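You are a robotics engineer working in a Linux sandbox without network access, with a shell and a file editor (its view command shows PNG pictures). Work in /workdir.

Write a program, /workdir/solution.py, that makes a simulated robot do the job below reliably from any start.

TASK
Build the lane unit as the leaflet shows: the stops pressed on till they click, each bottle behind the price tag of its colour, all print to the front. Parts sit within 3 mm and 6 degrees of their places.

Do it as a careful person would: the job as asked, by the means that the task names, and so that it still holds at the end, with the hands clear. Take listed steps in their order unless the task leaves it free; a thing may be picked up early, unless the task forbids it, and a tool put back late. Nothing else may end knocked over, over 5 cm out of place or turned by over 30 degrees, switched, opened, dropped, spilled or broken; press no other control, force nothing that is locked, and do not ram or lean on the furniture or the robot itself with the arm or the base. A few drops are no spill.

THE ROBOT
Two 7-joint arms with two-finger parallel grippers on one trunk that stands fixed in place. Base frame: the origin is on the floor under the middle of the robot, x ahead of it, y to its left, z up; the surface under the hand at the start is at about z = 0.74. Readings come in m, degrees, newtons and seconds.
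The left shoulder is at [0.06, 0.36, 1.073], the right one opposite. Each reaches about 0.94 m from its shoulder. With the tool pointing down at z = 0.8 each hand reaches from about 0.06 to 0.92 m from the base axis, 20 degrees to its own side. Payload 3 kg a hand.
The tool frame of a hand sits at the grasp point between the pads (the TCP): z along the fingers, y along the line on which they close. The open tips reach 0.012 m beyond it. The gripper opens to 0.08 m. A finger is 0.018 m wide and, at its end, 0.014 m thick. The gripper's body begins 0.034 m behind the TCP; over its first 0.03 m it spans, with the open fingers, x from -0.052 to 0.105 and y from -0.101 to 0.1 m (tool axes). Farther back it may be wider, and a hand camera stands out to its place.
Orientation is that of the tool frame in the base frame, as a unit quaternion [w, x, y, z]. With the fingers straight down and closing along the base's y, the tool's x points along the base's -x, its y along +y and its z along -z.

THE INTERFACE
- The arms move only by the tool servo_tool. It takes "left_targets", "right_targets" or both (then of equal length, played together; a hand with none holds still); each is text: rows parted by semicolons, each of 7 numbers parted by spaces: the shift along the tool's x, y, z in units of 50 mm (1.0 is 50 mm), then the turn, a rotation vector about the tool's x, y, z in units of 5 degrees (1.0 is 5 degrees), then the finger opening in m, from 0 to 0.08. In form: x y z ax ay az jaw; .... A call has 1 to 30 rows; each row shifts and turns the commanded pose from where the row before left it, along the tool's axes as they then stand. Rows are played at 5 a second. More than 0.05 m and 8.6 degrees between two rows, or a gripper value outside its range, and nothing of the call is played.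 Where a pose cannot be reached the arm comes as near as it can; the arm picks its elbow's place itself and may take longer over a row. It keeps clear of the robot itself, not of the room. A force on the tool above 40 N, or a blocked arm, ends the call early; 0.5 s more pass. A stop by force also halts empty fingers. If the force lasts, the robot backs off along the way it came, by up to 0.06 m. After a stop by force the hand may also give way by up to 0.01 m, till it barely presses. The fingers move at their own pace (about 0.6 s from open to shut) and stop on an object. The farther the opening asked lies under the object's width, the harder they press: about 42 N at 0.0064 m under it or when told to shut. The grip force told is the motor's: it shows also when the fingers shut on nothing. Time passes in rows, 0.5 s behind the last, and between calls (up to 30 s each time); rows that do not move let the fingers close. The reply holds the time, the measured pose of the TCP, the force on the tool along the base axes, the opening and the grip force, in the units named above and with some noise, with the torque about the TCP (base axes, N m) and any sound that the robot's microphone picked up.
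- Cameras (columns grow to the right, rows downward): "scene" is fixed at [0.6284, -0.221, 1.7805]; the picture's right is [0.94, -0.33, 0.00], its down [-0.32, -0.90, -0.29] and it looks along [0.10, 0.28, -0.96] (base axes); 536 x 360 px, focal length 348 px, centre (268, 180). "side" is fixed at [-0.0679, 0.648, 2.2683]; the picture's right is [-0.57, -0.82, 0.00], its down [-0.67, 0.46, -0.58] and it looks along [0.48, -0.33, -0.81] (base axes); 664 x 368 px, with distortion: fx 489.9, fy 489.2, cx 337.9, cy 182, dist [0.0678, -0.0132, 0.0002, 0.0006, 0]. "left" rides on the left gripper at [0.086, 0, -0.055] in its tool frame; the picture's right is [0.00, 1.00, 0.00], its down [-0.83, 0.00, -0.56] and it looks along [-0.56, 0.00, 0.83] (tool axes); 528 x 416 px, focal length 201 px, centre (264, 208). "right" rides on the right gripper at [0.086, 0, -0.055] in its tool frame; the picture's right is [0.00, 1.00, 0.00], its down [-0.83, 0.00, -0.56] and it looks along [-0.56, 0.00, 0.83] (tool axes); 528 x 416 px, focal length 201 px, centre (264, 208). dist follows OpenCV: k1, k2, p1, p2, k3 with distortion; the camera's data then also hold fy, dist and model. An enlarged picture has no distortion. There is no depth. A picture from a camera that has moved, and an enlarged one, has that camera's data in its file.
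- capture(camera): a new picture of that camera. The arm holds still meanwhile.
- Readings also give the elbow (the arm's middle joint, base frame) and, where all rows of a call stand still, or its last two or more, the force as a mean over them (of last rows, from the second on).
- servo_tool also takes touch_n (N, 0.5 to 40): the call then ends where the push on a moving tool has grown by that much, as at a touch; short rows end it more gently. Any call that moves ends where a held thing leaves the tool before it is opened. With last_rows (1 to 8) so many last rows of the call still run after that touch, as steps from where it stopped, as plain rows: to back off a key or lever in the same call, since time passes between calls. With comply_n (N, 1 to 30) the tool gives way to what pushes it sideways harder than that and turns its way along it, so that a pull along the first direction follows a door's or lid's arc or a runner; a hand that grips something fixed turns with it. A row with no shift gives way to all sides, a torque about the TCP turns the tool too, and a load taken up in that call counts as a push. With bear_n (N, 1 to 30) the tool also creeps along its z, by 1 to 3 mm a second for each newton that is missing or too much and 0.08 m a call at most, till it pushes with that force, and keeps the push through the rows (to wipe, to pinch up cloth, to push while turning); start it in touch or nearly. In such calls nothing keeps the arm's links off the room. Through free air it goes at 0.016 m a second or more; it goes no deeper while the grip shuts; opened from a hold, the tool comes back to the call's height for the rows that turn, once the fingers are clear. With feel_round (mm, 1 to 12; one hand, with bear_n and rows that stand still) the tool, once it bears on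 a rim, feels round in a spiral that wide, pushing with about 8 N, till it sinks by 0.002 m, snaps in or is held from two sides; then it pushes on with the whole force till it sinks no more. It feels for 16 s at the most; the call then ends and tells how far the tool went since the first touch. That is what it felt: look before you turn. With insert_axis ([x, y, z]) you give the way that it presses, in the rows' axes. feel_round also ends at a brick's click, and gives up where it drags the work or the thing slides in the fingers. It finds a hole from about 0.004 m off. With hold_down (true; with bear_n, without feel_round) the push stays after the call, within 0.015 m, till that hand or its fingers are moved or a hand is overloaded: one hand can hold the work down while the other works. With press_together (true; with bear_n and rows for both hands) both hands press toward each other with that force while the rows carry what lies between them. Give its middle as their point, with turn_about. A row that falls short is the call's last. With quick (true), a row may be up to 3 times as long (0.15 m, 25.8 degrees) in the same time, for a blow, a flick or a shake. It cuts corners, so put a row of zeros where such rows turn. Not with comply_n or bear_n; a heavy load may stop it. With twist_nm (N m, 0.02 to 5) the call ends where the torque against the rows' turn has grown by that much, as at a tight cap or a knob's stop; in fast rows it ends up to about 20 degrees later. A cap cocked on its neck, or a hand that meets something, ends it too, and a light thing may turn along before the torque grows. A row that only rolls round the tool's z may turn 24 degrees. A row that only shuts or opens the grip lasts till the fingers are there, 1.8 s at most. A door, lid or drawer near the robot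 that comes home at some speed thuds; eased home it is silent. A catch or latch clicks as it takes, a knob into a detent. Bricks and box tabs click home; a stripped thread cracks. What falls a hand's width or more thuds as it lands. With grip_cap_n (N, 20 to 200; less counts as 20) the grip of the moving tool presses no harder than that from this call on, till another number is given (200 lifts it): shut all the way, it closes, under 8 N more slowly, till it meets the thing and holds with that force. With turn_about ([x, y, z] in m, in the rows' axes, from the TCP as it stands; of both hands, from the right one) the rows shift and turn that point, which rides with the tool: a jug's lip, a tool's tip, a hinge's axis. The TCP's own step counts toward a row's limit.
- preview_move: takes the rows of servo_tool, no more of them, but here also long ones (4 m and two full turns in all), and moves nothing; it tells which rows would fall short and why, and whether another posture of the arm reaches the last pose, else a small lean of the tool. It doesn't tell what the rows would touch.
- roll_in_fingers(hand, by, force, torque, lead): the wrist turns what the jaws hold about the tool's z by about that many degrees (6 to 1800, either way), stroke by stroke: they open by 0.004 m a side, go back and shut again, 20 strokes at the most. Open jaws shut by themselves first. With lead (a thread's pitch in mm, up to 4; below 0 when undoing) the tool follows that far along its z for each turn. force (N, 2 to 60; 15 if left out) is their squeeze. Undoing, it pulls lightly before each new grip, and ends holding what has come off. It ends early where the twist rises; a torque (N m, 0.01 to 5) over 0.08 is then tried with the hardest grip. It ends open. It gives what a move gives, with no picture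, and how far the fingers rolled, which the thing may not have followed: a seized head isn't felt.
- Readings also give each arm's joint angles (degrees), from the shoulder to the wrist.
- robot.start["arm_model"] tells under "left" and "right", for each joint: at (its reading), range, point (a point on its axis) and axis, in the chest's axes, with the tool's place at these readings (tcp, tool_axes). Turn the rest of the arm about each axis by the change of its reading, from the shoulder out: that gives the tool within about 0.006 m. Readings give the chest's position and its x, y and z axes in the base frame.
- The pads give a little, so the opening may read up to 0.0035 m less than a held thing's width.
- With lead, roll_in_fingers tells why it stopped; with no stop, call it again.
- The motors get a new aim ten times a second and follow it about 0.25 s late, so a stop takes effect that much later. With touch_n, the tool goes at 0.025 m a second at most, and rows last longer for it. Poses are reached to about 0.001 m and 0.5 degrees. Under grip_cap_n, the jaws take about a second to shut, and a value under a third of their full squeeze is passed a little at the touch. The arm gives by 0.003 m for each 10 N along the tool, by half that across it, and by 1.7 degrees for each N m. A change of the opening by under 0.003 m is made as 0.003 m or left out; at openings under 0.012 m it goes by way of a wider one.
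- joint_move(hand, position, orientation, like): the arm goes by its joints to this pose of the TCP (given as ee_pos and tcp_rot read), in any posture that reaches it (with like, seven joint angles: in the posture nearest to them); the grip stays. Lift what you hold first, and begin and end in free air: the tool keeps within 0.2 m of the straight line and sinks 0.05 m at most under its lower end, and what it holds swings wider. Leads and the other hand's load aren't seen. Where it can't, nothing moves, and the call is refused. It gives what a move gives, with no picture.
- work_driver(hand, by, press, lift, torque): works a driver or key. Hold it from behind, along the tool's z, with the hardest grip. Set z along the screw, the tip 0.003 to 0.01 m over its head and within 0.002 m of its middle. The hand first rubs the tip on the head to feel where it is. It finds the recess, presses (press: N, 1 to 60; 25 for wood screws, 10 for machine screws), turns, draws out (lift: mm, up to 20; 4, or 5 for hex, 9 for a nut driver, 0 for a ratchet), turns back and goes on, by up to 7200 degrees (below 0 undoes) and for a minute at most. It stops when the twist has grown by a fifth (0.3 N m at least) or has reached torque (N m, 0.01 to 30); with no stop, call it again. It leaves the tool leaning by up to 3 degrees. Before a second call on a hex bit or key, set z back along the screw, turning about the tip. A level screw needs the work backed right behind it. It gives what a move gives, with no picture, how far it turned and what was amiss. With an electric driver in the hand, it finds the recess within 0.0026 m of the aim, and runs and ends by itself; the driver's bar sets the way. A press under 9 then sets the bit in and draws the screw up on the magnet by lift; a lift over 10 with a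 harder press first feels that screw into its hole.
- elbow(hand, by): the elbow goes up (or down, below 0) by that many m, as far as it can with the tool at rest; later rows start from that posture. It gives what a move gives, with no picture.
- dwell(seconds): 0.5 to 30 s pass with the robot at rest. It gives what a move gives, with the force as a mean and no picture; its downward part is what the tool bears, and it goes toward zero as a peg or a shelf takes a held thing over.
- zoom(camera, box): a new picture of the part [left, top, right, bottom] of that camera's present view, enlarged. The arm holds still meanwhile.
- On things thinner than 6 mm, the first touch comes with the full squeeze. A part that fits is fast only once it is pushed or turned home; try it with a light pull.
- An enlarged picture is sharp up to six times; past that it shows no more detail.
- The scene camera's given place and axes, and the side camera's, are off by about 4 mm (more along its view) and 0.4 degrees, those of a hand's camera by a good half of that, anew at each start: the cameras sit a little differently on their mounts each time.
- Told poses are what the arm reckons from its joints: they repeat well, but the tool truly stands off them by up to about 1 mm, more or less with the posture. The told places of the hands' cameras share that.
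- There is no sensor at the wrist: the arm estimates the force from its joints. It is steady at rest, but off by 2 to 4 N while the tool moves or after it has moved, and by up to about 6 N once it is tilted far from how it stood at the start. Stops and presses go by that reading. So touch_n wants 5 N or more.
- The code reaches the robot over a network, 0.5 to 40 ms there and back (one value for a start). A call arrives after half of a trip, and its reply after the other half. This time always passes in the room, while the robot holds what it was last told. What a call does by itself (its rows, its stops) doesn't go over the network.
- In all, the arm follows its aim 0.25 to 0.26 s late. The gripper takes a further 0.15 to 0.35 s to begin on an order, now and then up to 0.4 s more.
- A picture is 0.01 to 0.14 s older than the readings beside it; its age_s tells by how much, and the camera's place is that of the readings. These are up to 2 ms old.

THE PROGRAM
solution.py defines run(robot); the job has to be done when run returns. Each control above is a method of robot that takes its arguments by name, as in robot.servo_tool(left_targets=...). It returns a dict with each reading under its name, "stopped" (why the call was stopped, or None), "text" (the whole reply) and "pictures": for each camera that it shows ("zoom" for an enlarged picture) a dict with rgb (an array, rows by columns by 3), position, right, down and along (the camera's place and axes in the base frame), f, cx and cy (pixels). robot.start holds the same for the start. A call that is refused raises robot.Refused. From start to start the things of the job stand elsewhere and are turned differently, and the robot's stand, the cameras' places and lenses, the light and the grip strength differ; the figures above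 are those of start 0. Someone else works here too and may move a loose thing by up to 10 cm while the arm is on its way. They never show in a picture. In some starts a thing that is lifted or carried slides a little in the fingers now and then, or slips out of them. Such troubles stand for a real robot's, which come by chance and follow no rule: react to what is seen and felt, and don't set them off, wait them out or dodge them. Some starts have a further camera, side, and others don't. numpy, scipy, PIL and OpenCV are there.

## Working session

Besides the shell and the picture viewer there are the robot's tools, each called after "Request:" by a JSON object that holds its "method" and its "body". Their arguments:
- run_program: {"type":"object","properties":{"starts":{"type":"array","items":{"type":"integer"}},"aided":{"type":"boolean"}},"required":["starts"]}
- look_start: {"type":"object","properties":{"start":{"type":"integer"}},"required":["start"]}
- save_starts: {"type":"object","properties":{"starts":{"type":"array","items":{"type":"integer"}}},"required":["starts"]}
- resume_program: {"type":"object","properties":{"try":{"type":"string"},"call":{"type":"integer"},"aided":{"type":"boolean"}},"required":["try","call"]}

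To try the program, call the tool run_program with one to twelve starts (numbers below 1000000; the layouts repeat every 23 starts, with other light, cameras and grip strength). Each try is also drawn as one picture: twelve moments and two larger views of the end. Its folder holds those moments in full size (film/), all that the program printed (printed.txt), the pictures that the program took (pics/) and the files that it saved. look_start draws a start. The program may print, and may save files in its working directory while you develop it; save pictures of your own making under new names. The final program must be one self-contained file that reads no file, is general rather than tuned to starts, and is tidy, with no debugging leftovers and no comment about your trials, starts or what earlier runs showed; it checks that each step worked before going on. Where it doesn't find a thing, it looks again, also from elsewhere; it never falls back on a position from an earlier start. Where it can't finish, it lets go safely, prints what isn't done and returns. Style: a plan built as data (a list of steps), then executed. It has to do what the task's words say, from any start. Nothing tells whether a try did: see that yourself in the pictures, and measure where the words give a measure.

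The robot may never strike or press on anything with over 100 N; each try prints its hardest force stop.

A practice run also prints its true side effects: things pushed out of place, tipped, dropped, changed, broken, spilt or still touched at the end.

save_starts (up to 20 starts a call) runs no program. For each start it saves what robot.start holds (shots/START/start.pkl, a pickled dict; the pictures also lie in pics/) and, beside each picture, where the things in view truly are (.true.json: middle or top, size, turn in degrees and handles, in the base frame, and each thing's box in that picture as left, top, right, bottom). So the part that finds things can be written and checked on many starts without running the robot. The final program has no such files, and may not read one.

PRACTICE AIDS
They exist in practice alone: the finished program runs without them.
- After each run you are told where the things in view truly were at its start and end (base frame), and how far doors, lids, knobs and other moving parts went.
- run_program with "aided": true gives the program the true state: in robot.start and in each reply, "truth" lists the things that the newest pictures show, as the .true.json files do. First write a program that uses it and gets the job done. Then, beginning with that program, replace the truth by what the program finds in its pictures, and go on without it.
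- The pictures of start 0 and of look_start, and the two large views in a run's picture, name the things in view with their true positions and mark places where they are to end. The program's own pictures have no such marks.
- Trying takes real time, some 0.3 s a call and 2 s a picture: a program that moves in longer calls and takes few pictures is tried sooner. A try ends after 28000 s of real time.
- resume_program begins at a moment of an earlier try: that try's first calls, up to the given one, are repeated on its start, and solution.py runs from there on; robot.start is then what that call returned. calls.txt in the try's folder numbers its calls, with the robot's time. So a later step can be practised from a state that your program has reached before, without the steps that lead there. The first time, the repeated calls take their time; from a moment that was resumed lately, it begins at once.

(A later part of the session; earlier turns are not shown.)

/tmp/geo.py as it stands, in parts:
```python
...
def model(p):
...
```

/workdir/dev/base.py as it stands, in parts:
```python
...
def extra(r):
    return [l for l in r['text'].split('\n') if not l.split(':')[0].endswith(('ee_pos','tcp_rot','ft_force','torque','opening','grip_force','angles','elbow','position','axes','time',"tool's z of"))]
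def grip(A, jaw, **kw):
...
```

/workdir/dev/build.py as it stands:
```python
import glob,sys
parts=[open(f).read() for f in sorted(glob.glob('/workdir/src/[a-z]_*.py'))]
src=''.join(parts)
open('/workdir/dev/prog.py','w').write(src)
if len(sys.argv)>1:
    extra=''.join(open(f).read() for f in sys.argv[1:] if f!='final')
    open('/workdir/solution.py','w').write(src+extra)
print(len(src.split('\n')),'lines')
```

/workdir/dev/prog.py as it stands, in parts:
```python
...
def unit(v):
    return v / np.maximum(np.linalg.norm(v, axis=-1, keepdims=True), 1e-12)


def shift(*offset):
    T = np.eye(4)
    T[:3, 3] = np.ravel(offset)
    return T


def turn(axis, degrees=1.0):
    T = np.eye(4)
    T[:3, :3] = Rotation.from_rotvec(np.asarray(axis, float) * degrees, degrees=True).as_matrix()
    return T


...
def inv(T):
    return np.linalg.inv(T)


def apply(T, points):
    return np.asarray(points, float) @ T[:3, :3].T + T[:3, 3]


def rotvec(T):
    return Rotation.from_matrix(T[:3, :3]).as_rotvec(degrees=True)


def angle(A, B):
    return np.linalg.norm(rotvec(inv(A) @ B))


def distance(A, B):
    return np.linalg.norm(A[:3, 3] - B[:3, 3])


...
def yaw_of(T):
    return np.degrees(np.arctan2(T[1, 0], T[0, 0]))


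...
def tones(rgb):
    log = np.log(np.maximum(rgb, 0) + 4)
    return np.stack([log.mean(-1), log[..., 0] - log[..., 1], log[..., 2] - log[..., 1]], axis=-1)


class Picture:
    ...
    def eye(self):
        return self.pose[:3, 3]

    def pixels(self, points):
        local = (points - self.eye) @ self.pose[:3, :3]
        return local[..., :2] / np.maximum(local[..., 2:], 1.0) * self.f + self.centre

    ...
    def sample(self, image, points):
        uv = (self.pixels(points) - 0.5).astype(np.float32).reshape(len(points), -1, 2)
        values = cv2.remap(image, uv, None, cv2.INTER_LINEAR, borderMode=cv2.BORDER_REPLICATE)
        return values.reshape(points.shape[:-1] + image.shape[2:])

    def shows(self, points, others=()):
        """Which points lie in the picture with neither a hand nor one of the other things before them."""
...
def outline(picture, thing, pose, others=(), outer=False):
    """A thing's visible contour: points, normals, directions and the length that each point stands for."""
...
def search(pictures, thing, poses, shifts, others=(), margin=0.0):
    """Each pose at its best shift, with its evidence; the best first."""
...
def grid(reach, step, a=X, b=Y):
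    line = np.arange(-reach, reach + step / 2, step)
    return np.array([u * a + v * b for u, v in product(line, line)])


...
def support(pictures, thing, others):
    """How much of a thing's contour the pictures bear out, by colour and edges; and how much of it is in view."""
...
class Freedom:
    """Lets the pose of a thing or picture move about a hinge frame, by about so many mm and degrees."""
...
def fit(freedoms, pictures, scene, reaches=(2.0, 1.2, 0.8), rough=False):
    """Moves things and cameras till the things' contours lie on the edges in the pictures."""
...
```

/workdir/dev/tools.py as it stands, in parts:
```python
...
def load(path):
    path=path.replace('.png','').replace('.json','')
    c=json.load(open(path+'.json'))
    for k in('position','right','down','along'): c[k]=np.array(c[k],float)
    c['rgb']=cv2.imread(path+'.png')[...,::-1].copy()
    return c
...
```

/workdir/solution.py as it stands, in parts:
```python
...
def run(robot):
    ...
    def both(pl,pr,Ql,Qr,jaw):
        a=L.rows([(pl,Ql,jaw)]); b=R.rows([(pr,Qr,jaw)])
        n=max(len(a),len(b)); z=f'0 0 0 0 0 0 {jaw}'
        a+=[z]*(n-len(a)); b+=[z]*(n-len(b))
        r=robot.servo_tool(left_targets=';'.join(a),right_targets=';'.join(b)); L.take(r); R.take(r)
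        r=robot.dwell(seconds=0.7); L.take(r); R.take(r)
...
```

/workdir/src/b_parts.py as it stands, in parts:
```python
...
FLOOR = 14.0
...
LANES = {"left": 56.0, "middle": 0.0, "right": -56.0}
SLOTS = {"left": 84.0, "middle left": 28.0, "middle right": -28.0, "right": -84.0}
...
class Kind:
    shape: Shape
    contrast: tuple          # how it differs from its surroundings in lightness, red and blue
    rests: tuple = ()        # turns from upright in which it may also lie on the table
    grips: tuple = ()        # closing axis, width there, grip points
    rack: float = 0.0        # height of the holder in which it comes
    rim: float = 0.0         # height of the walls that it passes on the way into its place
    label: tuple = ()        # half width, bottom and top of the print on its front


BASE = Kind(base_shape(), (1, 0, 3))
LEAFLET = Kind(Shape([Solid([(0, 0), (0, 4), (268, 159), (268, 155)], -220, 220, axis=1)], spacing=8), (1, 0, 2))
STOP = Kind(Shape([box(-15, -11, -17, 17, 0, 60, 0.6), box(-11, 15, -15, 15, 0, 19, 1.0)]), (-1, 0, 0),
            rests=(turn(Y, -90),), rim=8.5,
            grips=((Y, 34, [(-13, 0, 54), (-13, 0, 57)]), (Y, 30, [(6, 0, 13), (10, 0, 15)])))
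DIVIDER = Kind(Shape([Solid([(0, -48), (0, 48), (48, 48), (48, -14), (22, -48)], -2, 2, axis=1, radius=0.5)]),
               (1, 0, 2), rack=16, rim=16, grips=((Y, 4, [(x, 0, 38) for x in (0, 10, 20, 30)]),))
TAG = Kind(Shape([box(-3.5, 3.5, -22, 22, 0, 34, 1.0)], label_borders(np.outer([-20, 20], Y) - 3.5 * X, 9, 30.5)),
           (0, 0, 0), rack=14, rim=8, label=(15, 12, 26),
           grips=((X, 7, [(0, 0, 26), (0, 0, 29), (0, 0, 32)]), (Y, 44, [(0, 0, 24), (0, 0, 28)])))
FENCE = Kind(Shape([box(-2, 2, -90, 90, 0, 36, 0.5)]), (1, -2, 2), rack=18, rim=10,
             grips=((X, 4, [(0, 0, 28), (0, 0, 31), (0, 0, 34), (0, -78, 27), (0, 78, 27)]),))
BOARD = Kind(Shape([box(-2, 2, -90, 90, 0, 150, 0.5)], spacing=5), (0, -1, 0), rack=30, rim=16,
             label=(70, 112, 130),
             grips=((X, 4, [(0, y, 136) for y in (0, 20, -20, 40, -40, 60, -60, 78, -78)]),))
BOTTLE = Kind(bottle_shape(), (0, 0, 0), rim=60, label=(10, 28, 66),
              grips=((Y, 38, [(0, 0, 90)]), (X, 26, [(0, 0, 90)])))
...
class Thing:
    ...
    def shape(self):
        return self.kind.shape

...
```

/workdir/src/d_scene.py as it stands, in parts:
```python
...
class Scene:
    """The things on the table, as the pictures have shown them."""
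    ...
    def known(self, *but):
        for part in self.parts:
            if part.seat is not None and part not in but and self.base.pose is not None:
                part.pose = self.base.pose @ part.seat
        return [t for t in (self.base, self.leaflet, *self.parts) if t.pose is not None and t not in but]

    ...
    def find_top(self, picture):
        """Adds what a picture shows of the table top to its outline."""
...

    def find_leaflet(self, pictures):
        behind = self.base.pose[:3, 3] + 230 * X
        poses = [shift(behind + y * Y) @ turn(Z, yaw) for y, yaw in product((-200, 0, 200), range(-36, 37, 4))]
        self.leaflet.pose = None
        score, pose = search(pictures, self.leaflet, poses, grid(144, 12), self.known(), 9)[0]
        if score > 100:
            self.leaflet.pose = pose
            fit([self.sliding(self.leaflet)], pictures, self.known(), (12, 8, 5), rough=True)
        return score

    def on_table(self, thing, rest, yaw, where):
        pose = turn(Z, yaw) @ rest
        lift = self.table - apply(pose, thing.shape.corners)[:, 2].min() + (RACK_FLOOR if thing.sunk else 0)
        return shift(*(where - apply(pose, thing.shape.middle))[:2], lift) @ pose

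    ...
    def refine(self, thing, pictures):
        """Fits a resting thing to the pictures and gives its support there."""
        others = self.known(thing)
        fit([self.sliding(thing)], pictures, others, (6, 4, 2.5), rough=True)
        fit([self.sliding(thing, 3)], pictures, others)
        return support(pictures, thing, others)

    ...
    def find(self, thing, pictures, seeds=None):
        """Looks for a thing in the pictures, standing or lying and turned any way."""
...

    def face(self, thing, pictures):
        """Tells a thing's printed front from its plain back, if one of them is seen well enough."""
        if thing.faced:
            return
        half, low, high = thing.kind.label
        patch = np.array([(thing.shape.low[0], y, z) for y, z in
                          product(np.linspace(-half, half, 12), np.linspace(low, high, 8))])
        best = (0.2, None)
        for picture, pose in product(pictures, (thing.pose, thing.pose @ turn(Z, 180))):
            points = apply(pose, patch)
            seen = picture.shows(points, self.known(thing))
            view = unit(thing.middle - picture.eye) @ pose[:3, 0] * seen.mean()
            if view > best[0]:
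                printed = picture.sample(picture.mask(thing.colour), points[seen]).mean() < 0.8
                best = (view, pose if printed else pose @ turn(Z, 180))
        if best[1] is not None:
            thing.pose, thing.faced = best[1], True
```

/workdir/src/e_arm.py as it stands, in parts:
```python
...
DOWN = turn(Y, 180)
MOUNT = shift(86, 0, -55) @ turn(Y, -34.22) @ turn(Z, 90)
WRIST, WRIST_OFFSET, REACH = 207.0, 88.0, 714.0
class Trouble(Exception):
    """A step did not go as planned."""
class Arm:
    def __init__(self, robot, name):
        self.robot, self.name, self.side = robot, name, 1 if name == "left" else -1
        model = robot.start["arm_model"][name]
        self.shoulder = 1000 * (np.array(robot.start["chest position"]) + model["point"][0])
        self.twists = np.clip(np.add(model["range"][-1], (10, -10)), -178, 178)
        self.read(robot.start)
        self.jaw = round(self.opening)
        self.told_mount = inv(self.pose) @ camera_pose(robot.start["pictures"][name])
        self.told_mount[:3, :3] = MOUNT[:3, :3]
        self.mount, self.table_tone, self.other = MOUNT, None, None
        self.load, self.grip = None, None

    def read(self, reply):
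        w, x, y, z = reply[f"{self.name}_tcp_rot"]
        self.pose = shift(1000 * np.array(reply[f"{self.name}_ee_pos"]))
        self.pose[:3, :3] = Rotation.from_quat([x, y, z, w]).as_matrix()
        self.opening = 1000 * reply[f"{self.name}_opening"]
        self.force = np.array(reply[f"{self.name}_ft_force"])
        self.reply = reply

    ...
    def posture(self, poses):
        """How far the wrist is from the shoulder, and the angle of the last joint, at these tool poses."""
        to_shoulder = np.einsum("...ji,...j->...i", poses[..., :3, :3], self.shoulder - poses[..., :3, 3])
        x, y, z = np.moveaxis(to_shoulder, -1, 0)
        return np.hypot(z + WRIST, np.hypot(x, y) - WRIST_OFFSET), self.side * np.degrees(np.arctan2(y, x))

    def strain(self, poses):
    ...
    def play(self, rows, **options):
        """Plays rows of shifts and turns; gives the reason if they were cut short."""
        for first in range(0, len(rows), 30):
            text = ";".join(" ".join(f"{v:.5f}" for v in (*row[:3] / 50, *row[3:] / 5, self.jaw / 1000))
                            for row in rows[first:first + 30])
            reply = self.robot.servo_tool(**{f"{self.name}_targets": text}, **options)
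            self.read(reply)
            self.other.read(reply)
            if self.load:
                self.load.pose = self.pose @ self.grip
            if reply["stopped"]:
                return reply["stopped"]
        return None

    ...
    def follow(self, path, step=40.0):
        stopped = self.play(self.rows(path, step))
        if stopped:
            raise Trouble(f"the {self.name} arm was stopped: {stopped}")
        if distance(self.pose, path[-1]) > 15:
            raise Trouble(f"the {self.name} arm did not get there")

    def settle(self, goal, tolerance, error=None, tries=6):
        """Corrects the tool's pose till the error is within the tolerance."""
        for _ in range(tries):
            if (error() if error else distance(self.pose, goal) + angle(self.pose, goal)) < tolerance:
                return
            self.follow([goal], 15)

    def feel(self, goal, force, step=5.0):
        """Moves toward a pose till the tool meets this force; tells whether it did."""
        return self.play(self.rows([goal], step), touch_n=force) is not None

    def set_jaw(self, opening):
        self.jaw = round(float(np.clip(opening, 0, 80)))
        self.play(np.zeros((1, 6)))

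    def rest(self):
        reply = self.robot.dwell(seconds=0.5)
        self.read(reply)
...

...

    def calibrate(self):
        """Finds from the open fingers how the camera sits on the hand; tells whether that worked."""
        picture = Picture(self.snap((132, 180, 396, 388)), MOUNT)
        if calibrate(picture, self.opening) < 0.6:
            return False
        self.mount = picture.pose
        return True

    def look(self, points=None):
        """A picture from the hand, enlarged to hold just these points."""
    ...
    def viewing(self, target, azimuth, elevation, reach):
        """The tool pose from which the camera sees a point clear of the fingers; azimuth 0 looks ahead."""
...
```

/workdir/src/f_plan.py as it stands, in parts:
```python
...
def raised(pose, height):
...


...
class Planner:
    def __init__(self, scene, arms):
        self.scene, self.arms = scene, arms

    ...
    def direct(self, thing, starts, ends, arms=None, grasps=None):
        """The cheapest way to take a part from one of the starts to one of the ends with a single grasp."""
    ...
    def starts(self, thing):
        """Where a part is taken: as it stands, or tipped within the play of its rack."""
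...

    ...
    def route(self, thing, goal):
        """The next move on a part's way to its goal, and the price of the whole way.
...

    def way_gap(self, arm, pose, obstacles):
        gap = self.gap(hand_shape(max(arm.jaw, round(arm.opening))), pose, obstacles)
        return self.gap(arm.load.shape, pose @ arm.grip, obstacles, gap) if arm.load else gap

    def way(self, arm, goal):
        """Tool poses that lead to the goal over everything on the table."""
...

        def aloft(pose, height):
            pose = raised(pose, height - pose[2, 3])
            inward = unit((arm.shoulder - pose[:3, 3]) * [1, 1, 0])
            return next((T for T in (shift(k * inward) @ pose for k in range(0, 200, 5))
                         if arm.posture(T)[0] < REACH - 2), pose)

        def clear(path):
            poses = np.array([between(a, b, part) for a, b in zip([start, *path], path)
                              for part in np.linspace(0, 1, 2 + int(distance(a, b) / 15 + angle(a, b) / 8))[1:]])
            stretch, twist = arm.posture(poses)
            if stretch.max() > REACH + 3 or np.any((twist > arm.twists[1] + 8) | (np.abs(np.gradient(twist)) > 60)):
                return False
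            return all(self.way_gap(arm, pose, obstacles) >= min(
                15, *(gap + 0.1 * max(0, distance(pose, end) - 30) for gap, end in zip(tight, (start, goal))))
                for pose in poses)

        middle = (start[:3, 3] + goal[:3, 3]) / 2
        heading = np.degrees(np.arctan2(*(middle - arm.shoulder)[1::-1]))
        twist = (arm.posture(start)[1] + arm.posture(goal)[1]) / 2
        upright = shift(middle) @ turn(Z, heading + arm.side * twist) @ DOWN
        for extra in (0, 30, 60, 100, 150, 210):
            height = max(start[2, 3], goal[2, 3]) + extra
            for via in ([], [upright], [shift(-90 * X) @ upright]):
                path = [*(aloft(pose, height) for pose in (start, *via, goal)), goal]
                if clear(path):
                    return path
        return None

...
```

```bash
cd /workdir && python3 - <<'E'
s=open('src/e_arm.py').read()
s=s.replace('''self.twists = np.clip(np.add(model["range"][-1], (10, -10)), -178, 178)''','''self.twists = np.add(model["range"][-1], (12, -12))''')
s=s.replace('''        return np.hypot(z + WRIST, np.hypot(x, y) - WRIST_OFFSET), self.side * np.degrees(np.arctan2(y, x))
''','''        twist = (self.side * np.degrees(np.arctan2(y, x)) - self.twists.mean() + 180) % 360 - 180 + self.twists.mean()
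        return np.hypot(z + WRIST, np.hypot(x, y) - WRIST_OFFSET), twist
''')
s=s.replace('''        self.load, self.grip = None, None
''','''        self.load, self.grip = None, None
        self.aside = shift(500, self.side * 420, 1050) @ DOWN
''')
open('src/e_arm.py','w').write(s)
s=open('src/f_plan.py').read()
s=s.replace("np.any((twist > arm.twists[1] + 8) | (np.abs(np.gradient(twist)) > 60))","twist.min() < arm.twists[0] - 5 or twist.max() > arm.twists[1] + 5")
open('src/f_plan.py','w').write(s)
s=open('src/b_parts.py').read()
s=s.replace("[(x, 0, 38) for x in (0, 10, 20, 30)]","[(x, 0, z) for x in (0, 12, 24, 36) for z in (38, 43)]")
open('src/b_parts.py','w').write(s)

s=open('src/d_scene.py').read()
s=s.replace('''    def face(self''','''    def check(self, thing, pictures):
        """Makes sure that a loose thing in view is where it was, or finds where it is now."""
        before = thing.pose
        matched, length = self.refine(thing, pictures)
        if length < 2 * thing.shape.extent:
            thing.pose = before
        elif matched < 0.45 * length:
            self.find(thing, pictures)
        else:
            self.face(thing, pictures)

    def register(self, pictures):
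        """Fits the base to the pictures, and the further cameras to the first; gives these freedoms."""
        freedoms = [Freedom(self.base, shift(self.base.middle), (10, 10, 0.7, 0.1, 0.1, 5))]
        for picture, slack in zip(pictures, (0.1, 1.0)):
            freedoms.append(Freedom(picture, picture.tool, (slack, slack, slack, 0.2, 0.2, 0.2)))
        others = self.known(self.base)
        fit(freedoms, pictures, others, (6, 4, 2.5), rough=True)
        fit(freedoms, pictures, others, (1.5, 1.0))
        matched, length = support(pictures, self.base, others)
        return freedoms if matched > 0.5 * length else None

    def in_hand(self, thing, pictures, freedoms):
        """Fits a held part, which may have slid between the pads; tells whether it was seen."""
        tool, expected, others = pictures[0].tool, thing.pose, self.known(thing)
        pivots = [tool @ turn(Y, pivot) @ inv(tool) @ expected for pivot in range(-30, 31, 5)]
        slid = search(pictures, thing, pivots, grid(16, 2, tool[:3, 0], tool[:3, 2]), others)
        best = (0.0, None)
        for pose, bonus in ((expected, 0.05), (slid[0][1], 0.0), (slid[1][1], 0.0)):
            thing.pose = pose
            fit([Freedom(thing, tool, thing.kind.play)], pictures, others, (4, 2.5), rough=True)
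            fit([Freedom(thing, tool, thing.kind.play)], pictures, others)
            matched, length = support(pictures, thing, others)
            best = max(best, (matched - (0.35 - bonus) * length, thing.pose), key=lambda item: item[0])
        thing.pose = expected if best[1] is None else best[1]
        if best[1] is not None:
            fit([*freedoms, Freedom(thing, tool, thing.kind.play)], pictures, self.known(), (1.0, 0.7, 0.6))
        return best[1] is not None

    def face(self''')
open('src/d_scene.py','w').write(s)
s=open('src/b_parts.py').read()
s=s.replace('''    label: tuple = ()''','''    play: tuple = (3, 0.15, 3, 0.3, 4, 0.3)      # how far it may be off between the pads, in the tool's axes
    label: tuple = ()''')
s=s.replace("rests=(turn(Y, -90),), rim=8.5,","rests=(turn(Y, -90),), rim=8.5, play=(3, 0.3, 3, 1, 4, 3),")
s=s.replace("(0, 0, 0), rim=60, label","(0, 0, 0), rim=60, play=(3, 0.5, 3, 2, 4, 6), label")
s=s.replace("rack=14, rim=8, label","rack=14, rim=8, play=(3, 0.2, 3, 0.5, 4, 1), label")
open('src/b_parts.py','w').write(s)
E
cat > src/g_cell.py <<'E'


# ---------------------------------------------------------------- handling

TABLE = 740.0


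class Cell:
    """Both arms at work on the scene."""

    def __init__(self, robot):
        self.arms = left, right = Arm(robot, "left"), Arm(robot, "right")
        left.other, right.other = right, left
        self.scene = Scene(TABLE)
        self.planner = Planner(self.scene, self.arms)

    def go(self, arm, goal):
        if distance(arm.pose, goal) < 2 and angle(arm.pose, goal) < 1:
            return
        path = self.planner.way(arm, goal)
        if path is None and not arm.other.load:
            arm.other.follow(self.planner.way(arm.other, arm.other.aside) or [raised(arm.other.pose, 80)])
            path = self.planner.way(arm, goal)
        if path is None:
            raise Trouble(f"the {arm.name} hand has no clear way")
        arm.follow(path)

    def overview(self, arm):
        """Calibrates an arm's camera over the table and takes its first picture."""
        arm.jaw = 80
        home = shift(680, arm.side * 235, TABLE + 310) @ DOWN
        for lean in (0, 20, -15):
            arm.follow([raised(arm.pose, max(0, home[2, 3] - arm.pose[2, 3])), home @ turn(Y, lean)])
            arm.set_jaw(80)
            if arm.calibrate():
                break
        picture = arm.look()
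        spots = grid(200, 10) + [770, home[1, 3], TABLE]
        arm.table_tone = np.median(tones(picture.sample(picture.rgb, spots[picture.shows(spots)])), axis=0)
        picture.table_tone = arm.table_tone
        self.scene.find_top(picture)
        return picture

    def views(self, azimuth, across):
        """A picture from each free hand, of its own side of the table."""
        pictures = []
        for arm in self.arms:
            if not arm.load:
                self.go(arm, arm.viewing(np.array([760, arm.side * across, TABLE]), -arm.side * azimuth, 50, 400))
                pictures.append(arm.look())
        return pictures

    def survey(self):
        pictures = [self.overview(arm) for arm in self.arms] + self.views(55, 230)
        self.look_for([self.scene.base], pictures)
        self.scene.find_leaflet(pictures)
        self.look_for(self.scene.parts, pictures)

    def look_for(self, things, pictures=()):
        """Finds these things in the pictures at hand, or else in new ones from other sides."""
        pictures = list(pictures)
        for azimuth, across in ((None, None), (10, 170), (50, 200), (-15, 300), (80, 120), (20, 420)):
            if azimuth is not None:
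                pictures = pictures[-2:] + self.views(azimuth, across)
            for thing in things:
                if pictures and (thing.pose is None or not thing.faced):
                    self.scene.find(thing, pictures)
            if all(thing.pose is not None and thing.faced for thing in things):
                return True
        return False

    def watch(self, move, tool):
        target = self.scene.base.pose[:3, 3] * 0.4 + move.end.pose[:3, 3] * 0.6 + 25 * Z
        return self.planner.post(move.arm.other, target, tool, move.grasp.width + 8)

    def reach_for(self, thing, seat):
        """Brings a hand over a part and looks, till the part is where the plan has it; gives that move."""
        scene = self.scene
        for _ in range(5):
            if thing.pose is None and not self.look_for([thing]):
                raise Trouble("the part is nowhere to be seen")
            move, _ = self.planner.route(thing, scene.base.pose @ seat)
            if move is None:
                raise Trouble("no grasp suits the part")
            arm, tool, before = move.arm, move.start.pose @ move.grasp.pose, thing.pose
            post = self.watch(move, move.end.pose @ move.grasp.pose) if move.end.final else None
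            self.go(arm.other, post if post is not None and arm.side * (tool - post)[1, 3] > 280 else arm.other.aside)
            arm.jaw = move.start.rooms[move.grasp][1]
            self.go(arm, self.planner.aloft(arm, tool, max(tool[2, 3] + 45, TABLE + 130)))
            pictures = [arm.look()]
            near = [part for part in scene.parts if part.seat is None and part.pose is not None
                    and distance(part.pose, before) < 200 and (part is thing or not part.sunk)]
            for part in sorted(near, key=lambda part: part is thing):
                scene.check(part, pictures)
            if thing.pose is not None and distance(thing.pose, before) < 10 and angle(thing.pose, before) < 15:
                move = self.planner.direct(thing, self.planner.starts(thing), [move.end], [arm], [move.grasp])
                if move:
                    return move
        raise Trouble("the part does not stay where it is seen")

    def take(self, thing, move):
        arm, tool = move.arm, move.start.pose @ move.grasp.pose
        up = move.start.pose[:3, 2] if thing.sunk else Z
        arm.jaw = move.start.rooms[move.grasp][1]
        arm.follow([shift(45 * up) @ tool], 15)
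        arm.settle(shift(45 * up) @ tool, 1.5)
        if arm.feel(tool, 8):
            raise Trouble("the hand met something on its way down")
        arm.settle(tool, 0.7, tries=3)
        arm.set_jaw(0)
        if not max(move.grasp.width - 4, 2) < arm.opening < move.grasp.width + 2.5:
            raise Trouble("the fingers did not close on the part")
        arm.load, arm.grip, thing.sunk = thing, inv(move.grasp.pose), 0
        arm.follow([shift(45 * up) @ arm.pose], 10)

    def let_go(self, move):
        arm = move.arm
        arm.load = None
        arm.set_jaw(move.end.rooms[move.grasp][1])
        arm.follow([raised(arm.pose, 25), self.planner.aloft(arm, arm.pose, arm.pose[2, 3] + 70)], 15)

    def set_down(self, thing, move):
        arm, tool = move.arm, move.end.pose @ move.grasp.pose
        self.go(arm, raised(tool, 20))
        arm.feel(raised(tool, -3), 5)
        self.let_go(move)
        thing.pose = self.scene.on_table(thing, np.eye(4), yaw_of(move.end.pose), thing.middle)

    def measure(self, arm):
        """Looks with both hands at the held part over the base, and notes how it sits in the fingers."""
        scene, thing = self.scene, arm.load
        arm.rest()
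        part = apply(thing.pose, thing.shape.corners)
        under = np.vstack([part * [1, 1, 0] + [dx, dy, TABLE] for dx, dy in product((-35, 35), repeat=2)])
        pictures = [arm.look(np.vstack([part, under])),
                    arm.other.look(np.vstack([part, apply(scene.base.pose, BASE.shape.corners)]))]
        thing.pose = arm.pose @ arm.grip
        freedoms = scene.register(pictures)
        if freedoms is None:
            scene.base.pose = None
            raise Trouble("the base is not where it was")
        if not scene.in_hand(thing, pictures, freedoms):
            raise Trouble("the part is not seen in the hand")
        arm.grip = inv(arm.pose) @ thing.pose

    def build_in(self, thing, move, seat):
        arm, scene, rim = move.arm, self.scene, thing.kind.rim
        if angle(move.end.pose, scene.base.pose @ seat) > 90:
            seat = seat @ turn(Z, 180)
        foot = thing.shape.corners[thing.shape.corners[:, 2] < 1]

        def tool(height):
            return raised(scene.base.pose @ seat, height) @ inv(arm.grip)

        def height():
            return apply(inv(scene.base.pose @ seat) @ thing.pose, foot)[:, 2].mean()

        def stray():
            return np.abs(apply(inv(scene.base.pose @ seat) @ thing.pose, foot) - foot)[:, :2].max()

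        self.go(arm, tool(rim + 10))
        self.go(arm.other, self.watch(move, tool(0)))
        for attempt in range(4):
            for _ in range(3):
                self.measure(arm)
                near = stray() < 2.5
                arm.follow([tool(max(height(), rim + 3)), tool(rim + 3)], 15)
                if near:
                    break
            arm.settle(tool(rim + 3), 0.3, stray, 8)
            arm.feel(tool(-3), 6)
            if height() > 2:
                arm.play(np.zeros((5, 6)), bear_n=8, feel_round=3, insert_axis=list(-arm.pose[2, :3]))
                arm.feel(tool(-3), 6)
            if thing.kind is STOP and height() < 7:
                arm.feel(tool(-14), 30)
            if height() < 2:
                break
            arm.follow([raised(arm.pose, rim + 6 - height())], 10)
        else:
            raise Trouble("the part does not go into its place")
        thing.seat = seat
        self.let_go(move)
E
cat > src/h_steps.py <<'E'


# ---------------------------------------------------------------- the job

@dataclass(eq=False)
class Step:
    stage: int               # the leaflet's picture; steps of one stage may come in any order
    name: str
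    kind: Kind
    colour: str
    seat: np.ndarray
    part: Thing = None


def make_plan():
    lanes = list(zip(LANES, LANES.values(), ("green", "yellow", "orange")))
    return [*(Step(2, f"{lane} stop", STOP, "black", shift(8.6, y, FLOOR)) for lane, y, _ in lanes),
            *(Step(3, f"{slot} divider", DIVIDER, "white", shift(13.2, y, FLOOR)) for slot, y in SLOTS.items()),
            *(Step(4, f"{colour} price tag", TAG, colour, shift(-67, y, FLOOR)) for _, y, colour in lanes),
            Step(5, "front fence", FENCE, "pale blue", shift(-41, 0, FLOOR)),
            *(Step(6, f"{colour} bottle", BOTTLE, colour, shift(-21, y, FLOOR)) for _, y, colour in lanes),
            Step(7, "back board", BOARD, "teal", shift(67.5, 0, FLOOR))]


def do_step(cell, step):
    parts = [p for p in cell.scene.parts if p.kind is step.kind and p.colour == step.colour and p.seat is None]
    part = min(parts, key=lambda p: cell.planner.route(p, cell.scene.base.pose @ step.seat)[1])
    for _ in range(4):
        move = cell.reach_for(part, step.seat)
        cell.take(part, move)
        if move.end.final:
            cell.build_in(part, move, step.seat)
            step.part = part
            return
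        cell.set_down(part, move)


def run(robot):
    cell, plan = Cell(robot), make_plan()
    cell.survey()
    for step in plan:
        do_step(cell, step)
    for arm in cell.arms:
        cell.go(arm, arm.aside)
E
python3 - <<'E'
s=open('/workdir/src/f_plan.py').read()
i=s.index('        def aloft('); j=s.index('        def clear(')
s=s[:i]+s[j:]
s=s.replace('''    def way_gap(''','''    @staticmethod
    def aloft(arm, pose, height):
        """The pose at another height, drawn in as far as the arm's reach demands."""
        pose = raised(pose, height - pose[2, 3])
        inward = unit((arm.shoulder - pose[:3, 3]) * [1, 1, 0])
        return next((T for T in (shift(k * inward) @ pose for k in range(0, 200, 2)) if arm.posture(T)[0] < REACH), pose)

    def way_gap(''')
s=s.replace("*(aloft(pose, height) for","*(self.aloft(arm, pose, height) for")
open('/workdir/src/f_plan.py','w').write(s)
E
cat > dev/hooks.py <<'E'


# ================= dev hooks
import time as _time, traceback as _tb, pickle as _pk
_LOG=[None]; _T0=_time.time(); _N=[0]; _CELL=[None]
_NAMES={BASE:'base',STOP:'stop',DIVIDER:'divider',TAG:'tag',FENCE:'fence',BOARD:'board',BOTTLE:'bottle',LEAFLET:'leaflet'}
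def log(*a):
    if _LOG[0] is None: _LOG[0]=open('log.txt','w')
    print(f'[{_N[0]}]',*a,file=_LOG[0],flush=True)
def _f(v,n=1): return '('+' '.join(f'{x:.{n}f}' for x in np.ravel(v))+')'
def _p(T): return 'None' if T is None else _f(T[:3,3])+_f(rotvec(T))
class _Robot:
    def __init__(s,r): s._r=r; s.start=r.start; s.Refused=r.Refused; s.truth={}
    def __getattr__(s,n):
        def f(**k):
            _N[0]+=1
            r=getattr(s._r,n)(**k)
            if 'truth' in r: s.truth=r['truth']
            if n=='servo_tool':
                h='left' if 'left_targets' in k else 'right'
                ex=[l for l in r['text'].split('\n') if l and not l.split(':')[0].endswith(('ee_pos','tcp_rot','force','torque','opening','angles','elbow','position','axes','time',"tool's z of"))]
                opt={a:b for a,b in k.items() if not a.endswith('targets') and a!='insert_axis'}
                log('   ',h[0],f"t={r['time']}",k[h+'_targets'].count(';')+1,opt or '',_f(np.array(r[h+'_ee_pos'])*1000),'F',_f(r[h+'_ft_force']),'op',round(r[h+'_opening']*1000,1),' | '.join(ex))
            return r
        return f
def _draw(p,things):
    im=np.clip(255*(p.rgb/255)**0.75,0,255).astype(np.uint8); im=cv2.resize(im,None,fx=1.5,fy=1.5,interpolation=cv2.INTER_CUBIC)
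    for t in things:
        P,n,T,sp=outline(p,t,t.pose,[o for o in things if o is not t])
        for q,d,l in zip(P,T,sp):
            u=p.pixels(np.array([q-d*l*.2,q+d*l*.2]))*1.5-.5
            cv2.line(im,tuple((u[0]*16).astype(int)),tuple((u[1]*16).astype(int)),(255,0,255),1,cv2.LINE_AA,4)
    return im[::-1,::-1]
def _save(tag,pics):
    ims=[_draw(p,_CELL[0].scene.known()) for p in pics]
    cv2.imwrite(f'o{_N[0]:03d}_{tag}.jpg',np.ascontiguousarray(np.hstack(ims)[...,::-1]),[1,88])
def _wrap(cls,name,after=None,before=None):
    o=getattr(cls,name)
    def f(self,*a,**k):
        c=before(self,*a,**k) if before else None
        r=o(self,*a,**k)
        if after: after(self,r,c,*a,**k)
        return r
    setattr(cls,name,f)
def _nm(t): return _NAMES[t.kind]+'/'+t.colour
def _snap(S,pics):
    al=[S.base,S.leaflet]+S.parts
    return dict(things=[(t.pose,t.seat,t.sunk,t.faced) for t in al],top=S.top,
        pics=[dict(n=p.n,pose=p.pose,tool=p.tool,tone=p.table_tone,hands=p.hs) for p in pics])
def _dump(tag,S,pics,thing=None):
    d=_snap(S,pics); d['thing']=None if thing is None else ([S.base,S.leaflet]+S.parts).index(thing)
    _pk.dump(d,open(f's{_N[0]:03d}_{tag}.pkl','wb'))
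def _lk(s,r,c,*a): r.n=_N[0]; r.hs=[(round(x.opening),x.pose) for x in (s,s.other)]
_wrap(Arm,'look',_lk)
_wrap(Arm,'calibrate',lambda s,r,c:log('calib',s.name,r,_p(inv(MOUNT)@s.mount)))
_wrap(Cell,'__init__',lambda s,r,c,*a:_CELL.__setitem__(0,s))
def _sup(S,t,pics):
    if t.pose is None: return 'LOST'
    m,l=support(pics,t,S.known(t)); return f'sup {m/max(l,1):.2f} len {l/t.shape.extent:.1f}'
_wrap(Scene,'find',lambda s,r,c,t,p,*a:log('find',_nm(t),f'{r:.2f}',_p(t.pose),'' if t.faced else 'UNFACED'),lambda s,t,p,*a:_dump('find',s,p,t))
_wrap(Scene,'find_leaflet',lambda s,r,c,p:log('leaflet',round(r),_p(s.leaflet.pose)))
_wrap(Cell,'look_for',lambda s,r,c,t,p=():_save('survey',p) if len(t)>3 and p else None)
_wrap(Scene,'check',lambda s,r,c,t,p:(log('check',_nm(t),_sup(s,t,p),'moved',_p(None if t.pose is None else inv(c)@t.pose)),_save('check',p)),lambda s,t,p:(_dump('check',s,p,t),t.pose)[1])
_wrap(Scene,'register',lambda s,r,c,p:log('register',bool(r),_sup(s,s.base,p),_p(s.base.pose),[_f(f.change,2) for f in (r or [])[1:]]),lambda s,p:_dump('reg',s,p,next((a.load for a in _CELL[0].arms if a.load),None)))
_wrap(Scene,'in_hand',lambda s,r,c,t,p,f:(log('in_hand',r,_nm(t),_sup(s,t,p),'slid',_p(inv(p[0].tool)@t.pose@inv(c)@p[0].tool),'on base',_p(inv(s.base.pose)@t.pose)),_save('hand',p)),lambda s,t,p,f:t.pose)
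def _tk(s,t,m):
    g=m.grasp.pose; q=lambda T:f"lean{np.degrees(np.arccos(min(1,-T[2,2]))):.0f} r{m.arm.posture(T)[0]:.0f} q{m.arm.posture(T)[1]:.0f}"
    log('TAKE',_nm(t),m.arm.name,f'{m.price:.0f}',_f(g[:3,3],0),'w',m.grasp.width,q(m.start.pose@g),'->',q(m.end.pose@g),'final' if m.end.final else 'via')
_wrap(Cell,'take',None,_tk)
def _fl(s,r,c,*a,**k):
    S=_CELL[0].scene
    if s.load and S.base.pose is not None: log('  felt',r,'part on base',_p(inv(S.base.pose)@s.load.pose),'from',c)
_wrap(Arm,'feel',_fl,lambda s,*a,**k:_p(inv(_CELL[0].scene.base.pose)@s.load.pose) if s.load and _CELL[0].scene.base.pose is not None else None)
_do=do_step
def do_step(cell,step,*a):
    log('=====',step.name,f'{_time.time()-_T0:.0f}s'); return _do(cell,step,*a)
_run=run
def run(robot):
    try: _run(_Robot(robot))
    except Exception:
        log(_tb.format_exc()); print(_tb.format_exc()[-700:])
    log('END',f'{_time.time()-_T0:.0f}s')
E
python3 dev/build.py dev/hooks.py && python3 -c "import solution"
```

```text
1248 lines
```

Request:
{"method": "run_program", "body": {"starts": [0]}}

```text
start 0: the program ran to its end; ended at 227 s after 164 calls; force stops 0; side effects: none; picture: runs/009_start0/film.png
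truly, at the start (base frame, m): lane divider middle [0.665, 0.437, 0.77], turned -90.0 degrees; lane divider middle [0.665, 0.392, 0.77], turned -90.0 degrees; lane divider middle [0.665, 0.347, 0.77], turned -90.0 degrees; lane divider middle [0.665, 0.302, 0.77], turned -90.0 degrees; front fence middle [0.802, 0.38, 0.764], turned -90.0 degrees; back board middle [0.868, 0.38, 0.821], turned -90.0 degrees; price tag middle [0.745, -0.26, 0.763], turned -90.0 degrees; small shampoo bottle middle [0.838, -0.194, 0.791], turned -56.0 degrees; price tag middle [0.745, -0.11, 0.763], turned -90.0 degrees; small conditioner bottle middle [0.943, -0.192, 0.791], turned -132.0 degrees; price tag middle [0.745, -0.185, 0.763], turned -90.0 degrees; small conditioner bottle middle [0.819, -0.08, 0.791], turned -99.0 degrees; lane stop middle [0.644, -0.044, 0.77], turned -66.0 degrees; lane stop middle [0.682, -0.169, 0.77], turned -70.0 degrees; lane stop middle [0.632, -0.292, 0.77], turned -66.0 degrees; lane unit base middle [0.765, 0.1, 0.755], turned -90.0 degrees
truly, at the end (base frame, m): lane divider middle [0.67, 0.437, 0.776], turned -90.0 degrees; lane divider middle [0.778, 0.127, 0.778], turned -90.0 degrees; lane divider middle [0.778, 0.183, 0.778], turned -90.0 degrees; lane divider middle [0.778, 0.072, 0.778], turned -90.0 degrees; front fence middle [0.802, 0.38, 0.764], turned -90.0 degrees; back board middle [0.868, 0.38, 0.821], turned -90.0 degrees; price tag middle [0.745, -0.26, 0.763], turned -90.0 degrees; small shampoo bottle middle [0.838, -0.194, 0.791], turned -56.0 degrees; price tag middle [0.745, -0.11, 0.763], turned -90.0 degrees; small conditioner bottle middle [0.943, -0.192, 0.791], turned -132.0 degrees; price tag middle [0.745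, -0.185, 0.763], turned -90.0 degrees; small conditioner bottle middle [0.819, -0.08, 0.791], turned -99.0 degrees; lane stop middle [0.774, 0.156, 0.784], turned -89.0 degrees; lane stop middle [0.774, 0.1, 0.784], turned -91.0 degrees; lane stop middle [0.774, 0.044, 0.784], turned -91.0 degrees; lane unit base middle [0.765, 0.1, 0.755], turned -90.0 degrees
'=====',step.name,f'{_time.time()-_T0:.0f}s'); return _do(cell,step,*a)
                                                              ~~~^^^^^^^^^^^^^^
  File "solution.py", line 1233, in do_step
    cell.take(part, move)
    ~~~~~~~~~^^^^^^^^^^^^
  File "solution.py", line 1288, in f
    r=o(self,*a,**k)
  File "solution.py", line 1134, in take
    arm.follow([shift(45 * up) @ arm.pose], 10)
    ~~~~~~~~~~^^^^^^^^^^^^^^^^^^^^^^^^^^^^^^^^^
  File "solution.py", line 763, in follow
    raise Trouble(f"the {self.name} arm was stopped: {stopped}")
<run_path>.Trouble: the left arm was stopped: stopped in row 5 (left hand): the held thing left the tool; the commanded pose is now the measured one
```

```bash
cd /workdir && cut -c1-230 runs/009_start0/log.txt | head -110
```

```text
[1]     l t=1.3 4  (679.5 235.8 1050.0) F (-0.6 -0.5 0.1) op 80.0 
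[2]     l t=2.0 1  (679.7 235.6 1050.1) F (-0.4 -1.6 0.6) op 80.0 
[3] calib left True (-0.0 -2.1 -1.4)(-0.1 -0.1 -0.2)
[5]     r t=3.8 5  (680.3 -235.4 1050.0) F (-1.4 -1.3 1.3) op 80.0 
[6]     r t=4.5 1  (680.0 -235.2 1049.7) F (-1.1 -0.7 1.1) op 80.0 
[7] calib right True (0.2 1.0 6.2)(0.0 -0.0 0.2)
[9]     l t=7.2 10  (668.7 360.5 1016.4) F (-1.4 -2.0 0.8) op 80.0 
[11]     r t=9.8 10  (668.6 -360.7 1015.7) F (0.0 0.0 1.6) op 80.0 
[12] find base/slate 0.61 (764.7 98.9 739.8)(-0.0 0.2 -0.1) 
[12] leaflet 1329 (979.1 87.7 739.3)(-0.2 -0.0 12.9)
[12] find board/teal 0.72 (869.8 380.1 744.7)(-0.0 -0.0 -0.5) 
[12] find fence/pale blue 0.93 (803.1 380.2 745.6)(-0.0 -0.0 -0.0) 
[12] find bottle/orange 0.59 (818.4 -80.3 741.2)(0.0 -0.0 -8.0) 
[12] find bottle/yellow 0.49 (942.7 -193.5 740.6)(-0.0 -0.0 -46.1) 
[12] find bottle/green 0.54 (838.1 -194.9 739.9)(-0.0 -0.0 31.7) 
[12] find tag/orange 0.64 (744.5 -186.4 746.0)(-0.0 0.0 -0.3) 
[12] find tag/yellow 0.59 (744.5 -110.9 746.1)(-0.0 0.0 -0.3) 
[12] find tag/green 0.66 (744.6 -260.9 745.8)(0.0 0.0 -0.3) 
[12] find stop/black 0.62 (643.2 -44.1 739.8)(0.0 -0.0 22.3) 
[12] find stop/black 0.67 (681.6 -169.5 739.8)(0.0 -0.0 17.9) 
[12] find stop/black 0.65 (631.8 -291.9 739.5)(0.0 -0.0 22.6) 
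[12] find divider/white 0.87 (665.0 392.6 747.0)(0.0 0.0 0.0) 
[12] find divider/white 0.85 (664.9 347.6 747.1)(0.0 0.0 -0.0) 
[12] find divider/white 0.84 (665.0 302.7 747.0)(0.0 0.0 -0.1) 
[12] find divider/white 0.86 (664.9 437.6 746.8)(0.0 0.0 0.2) 
[12] ===== left stop 54s
[13]     r t=42.4 10  (499.4 -419.7 1050.2) F (-1.1 -0.1 1.6) op 80.0 
[14]     l t=46.5 16  (631.6 -48.6 871.1) F (-0.9 -1.4 1.3) op 54.0 
[15] check bottle/orange sup 0.00 len 0.0 moved (-0.0 0.0 0.0)(0.0 -0.0 0.0)
[15] check stop/black sup 0.72 len 6.5 moved (1.2 -1.6 -0.3)(0.0 -0.0 2.6)
[15] check stop/black sup 0.85 len 5.2 moved (1.0 -0.4 -0.5)(0.0 -0.0 1.5)
[15] TAKE stop/black left 3 (-13 0 54) w 34 lean0 r620 q59 -> lean0 r645 q16 final
[16]     l t=47.9 3  (632.5 -49.0 837.2) F (-1.4 -0.5 0.3) op 54.0 
[17]     l t=48.6 1  (631.6 -50.0 837.9) F (-1.3 -0.6 0.0) op 54.0 
[18]     l t=49.5 1  (633.2 -48.5 838.3) F (-2.5 -0.1 0.0) op 54.0 
[19]     l t=50.2 1  (632.7 -50.2 838.4) F (-1.4 -0.5 0.9) op 54.0 
[20]     l t=52.7 10 {'touch_n': 8} (632.4 -48.8 793.2) F (-0.9 -1.5 0.1) op 54.0 
[21]     l t=53.4 1  (631.5 -49.4 793.3) F (-2.0 -1.2 0.7) op 54.0 
[22]     l t=54.1 1  (632.5 -50.0 793.6) F (-0.5 -1.3 -0.5) op 54.0 
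[23]     l t=54.8 1  (632.8 -49.4 793.6) F (-1.9 -1.2 -0.5) op 54.0 
[24]     l t=56.4 1  (632.8 -49.4 793.6) F (-1.8 -0.9 -0.6) op 34.0 
[25]     l t=57.9 5  (632.5 -48.8 838.1) F (-0.4 -0.5 0.4) op 34.0 
[26]     l t=60.4 9  (761.4 155.0 827.0) F (-1.6 -0.7 0.0) op 34.0 
[27]     r t=63.8 14  (640.1 -54.8 966.6) F (1.7 0.0 0.9) op 80.0 
[30] register True sup 0.67 len 15.2 (765.4 99.1 740.8)(0.1 0.1 -0.2) ['(0.00 0.00 0.04 -0.05 -0.19 -0.01)', '(-1.03 -0.18 -1.47 -0.03 0.07 0.07)']
[30] in_hand True stop/black sup 0.61 len 7.9 slid (1.2 0.3 -1.1)(-0.3 -0.1 0.6) on base (7.7 55.7 33.3)(0.6 0.1 -0.7)
[31]     l t=66.3 2  (762.0 155.6 818.5) F (-1.6 -0.8 -0.1) op 34.0 
[32]     l t=67.0 1  (761.8 154.4 819.3) F (-2.1 -0.3 0.6) op 34.0 
[33]     l t=67.7 1  (760.9 154.9 819.4) F (-1.4 -0.6 -0.6) op 34.0 
[34]     l t=68.5 1  (760.8 154.8 819.3) F (-1.5 -1.5 0.4) op 34.0 
[35]     l t=69.2 1  (761.7 155.1 819.2) F (0.3 -0.9 0.9) op 34.0 
[36]     l t=70.5 3 {'touch_n': 6} (761.6 155.2 807.6) F (-0.2 0.3 -2.8) op 34.0 heard: snap | stopped in row 3 (left hand): the force on the tool changed by as much as was asked; the commanded pose now lies on the row's line, as 
[36]   felt True part on base (8.9 56.1 14.0)(-0.2 -0.1 0.2) from (8.8 55.8 25.5)(-0.4 0.1 -0.3)
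[37]     l t=71.6 3 {'touch_n': 30} (761.6 155.2 807.6) F (-12.8 4.4 22.1) op 34.0 
[37]   felt False part on base (9.0 56.2 14.0)(-0.1 -0.3 0.2) from (8.9 56.1 14.0)(-0.2 -0.1 0.2)
[38]     l t=73.6 1  (761.7 155.2 807.7) F (-1.7 -0.5 -0.1) op 42.0 
[39]     l t=75.3 6  (761.5 154.6 864.2) F (-0.1 -1.4 0.2) op 42.0 
[39] ===== middle stop 93s
[40]     l t=78.8 14  (604.8 333.9 1003.8) F (-1.3 -0.7 -0.4) op 42.0 
[41]     r t=81.7 9  (670.6 -175.1 870.5) F (-1.2 -2.1 -0.5) op 54.0 
[42] check bottle/orange sup 0.64 len 7.5 moved (2.9 1.1 -1.2)(0.0 -0.0 -2.3)
[42] check bottle/green sup 0.64 len 7.8 moved (2.0 -1.6 -0.9)(-0.0 -0.0 0.9)
[42] check stop/black sup 0.00 len 0.0 moved (0.0 0.0 0.0)(-0.0 -0.0 0.0)
[42] check stop/black sup 0.84 len 5.2 moved (-0.4 1.4 -0.4)(-0.0 -0.0 -0.8)
[42] TAKE stop/black right 11 (-13 0 54) w 34 lean35 r475 q-5 -> lean35 r675 q47 final
[43]     r t=83.3 3  (669.6 -174.1 838.8) F (-2.5 -1.6 1.3) op 54.0 
[44]     r t=85.8 10 {'touch_n': 8} (671.0 -174.4 792.3) F (0.3 -0.5 0.0) op 54.0 
[45]     r t=86.5 1  (670.1 -173.5 793.3) F (0.0 -1.1 1.0) op 54.0 
[46]     r t=87.2 1  (669.9 -173.4 793.8) F (-1.8 -2.0 0.5) op 54.0 
[47]     r t=87.9 1  (669.7 -174.0 792.3) F (-0.2 -2.9 1.3) op 54.0 
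[48]     r t=89.5 1  (669.7 -174.1 792.4) F (-0.6 -2.8 0.9) op 34.0 
[49]     r t=91.0 5  (669.5 -174.6 837.0) F (-1.4 -1.9 0.1) op 34.0 
[50]     r t=93.8 10  (760.2 99.9 828.3) F (-1.9 -1.7 2.2) op 34.0 
[53] register True sup 0.74 len 14.3 (764.5 99.2 739.5)(0.0 0.1 -0.1) ['(-0.01 0.01 -0.02 0.09 -0.18 -0.07)', '(-1.18 -0.08 0.19 0.10 0.04 -0.05)']
[53] in_hand True stop/black sup 0.60 len 6.5 slid (-0.7 0.0 -0.9)(-0.7 -0.6 -0.8) on base (9.3 0.4 35.1)(0.1 -0.6 1.2)
[54]     r t=96.3 2  (759.7 99.7 818.0) F (-1.8 -1.8 0.6) op 34.0 
[55]     r t=97.0 1  (760.9 99.2 818.2) F (-2.0 -2.1 0.9) op 34.0 
[56]     r t=97.8 1  (760.2 99.2 817.6) F (-1.6 -2.6 0.5) op 34.0 
[57]     r t=99.1 3 {'touch_n': 6} (760.4 99.4 808.1) F (-0.3 -2.2 2.0) op 34.0 stopped in row 3 (right hand): the force on the tool changed by as much as was asked; the commanded pose now lies on the row's line, as far along as t
[57]   felt True part on base (8.9 0.3 15.8)(0.1 -0.1 0.1) from (8.7 0.1 25.3)(0.1 -0.1 0.1)
[58]     r t=100.4 4 {'touch_n': 30} (760.2 99.7 806.7) F (-2.6 -6.5 23.8) op 34.0 heard: snap
[58]   felt False part on base (9.0 0.3 14.4)(-0.1 -0.5 -0.3) from (8.9 0.3 15.8)(0.1 -0.1 0.1)
[59]     r t=101.9 1  (760.3 99.9 805.7) F (-0.9 -1.3 1.2) op 39.0 
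[60]     r t=103.6 6  (760.1 98.5 862.1) F (0.0 0.5 -1.0) op 39.0 
[60] ===== right stop 116s
[61]     l t=105.3 5  (639.3 251.1 967.8) F (-1.1 -1.7 -0.7) op 42.0 
[62]     r t=108.6 13  (621.3 -296.3 871.2) F (-1.8 1.1 1.7) op 54.0 
[63] check stop/black sup 0.88 len 5.2 moved (0.4 0.1 -0.1)(-0.0 0.0 1.3)
[63] TAKE stop/black right 6 (-13 0 57) w 34 lean20 r428 q-22 -> lean20 r670 q35 final
[64]     r t=109.7 2  (620.7 -297.5 841.2) F (-1.0 0.9 1.7) op 54.0 
[65]     r t=112.0 9 {'touch_n': 8} (620.4 -296.3 797.0) F (-1.3 -2.6 3.0) op 54.0 
[66]     r t=112.7 1  (620.4 -297.4 796.3) F (-0.3 -1.9 2.3) op 54.0 
[67]     r t=113.4 1  (619.9 -296.9 796.2) F (0.1 -2.2 1.4) op 54.0 
[68]     r t=114.1 1  (620.5 -297.5 796.0) F (1.0 -2.1 0.6) op 54.0 
[69]     r t=115.9 1  (620.9 -296.6 796.6) F (0.4 -1.6 0.9) op 33.2 
[70]     r t=117.4 5  (619.8 -296.8 841.2) F (-1.0 -0.9 0.1) op 33.2 
[71]     r t=120.6 13  (758.3 44.0 830.0) F (-1.4 -1.6 1.4) op 33.2 
[74] register True sup 0.69 len 14.8 (764.6 99.2 739.5)(0.0 0.1 -0.1) ['(0.01 0.01 0.00 0.06 -0.10 -0.07)', '(-0.94 0.15 0.27 0.14 0.04 -0.09)']
[74] in_hand True stop/black sup 0.54 len 6.9 slid (0.3 0.1 -0.6)(0.3 -0.9 -0.3) on base (7.6 -55.6 34.0)(-0.0 -1.2 0.6)
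[75]     r t=123.2 2  (760.9 43.1 822.3) F (-0.8 -3.0 1.9) op 33.2 
[76]     r t=123.9 1  (760.6 43.7 821.1) F (-0.8 -2.3 1.9) op 33.2 
[77]     r t=124.7 1  (760.5 43.6 822.1) F (0.5 -1.0 1.7) op 33.2 
[78]     r t=125.4 1  (761.4 42.3 820.9) F (0.3 -0.3 2.3) op 33.2 
[79]     r t=126.1 1  (760.5 43.4 821.9) F (-0.1 -0.8 2.1) op 33.2 
[80]     r t=126.8 1  (760.5 43.3 821.8) F (-0.3 -0.8 1.7) op 33.2 
[81]     r t=127.5 1  (760.5 43.1 820.3) F (0.4 -1.2 1.0) op 33.2 
[82]     r t=128.8 3 {'touch_n': 6} (761.2 43.4 811.8) F (0.2 -0.9 3.1) op 33.2 stopped in row 3 (right hand): the force on the tool changed by as much as was asked; the commanded pose now lies on the row's line, as far along as t
[82]   felt True part on base (9.4 -55.7 15.9)(-0.0 -0.3 -0.0) from (8.6 -56.3 24.4)(-0.3 -0.3 0.1)
[83]     r t=130.1 4 {'touch_n': 30} (760.7 43.6 810.8) F (-8.1 -5.0 26.2) op 33.2 heard: snap
[83]   felt False part on base (9.0 -55.6 14.9)(-0.1 -0.4 0.1) from (9.4 -55.7 15.9)(-0.0 -0.3 -0.0)
```

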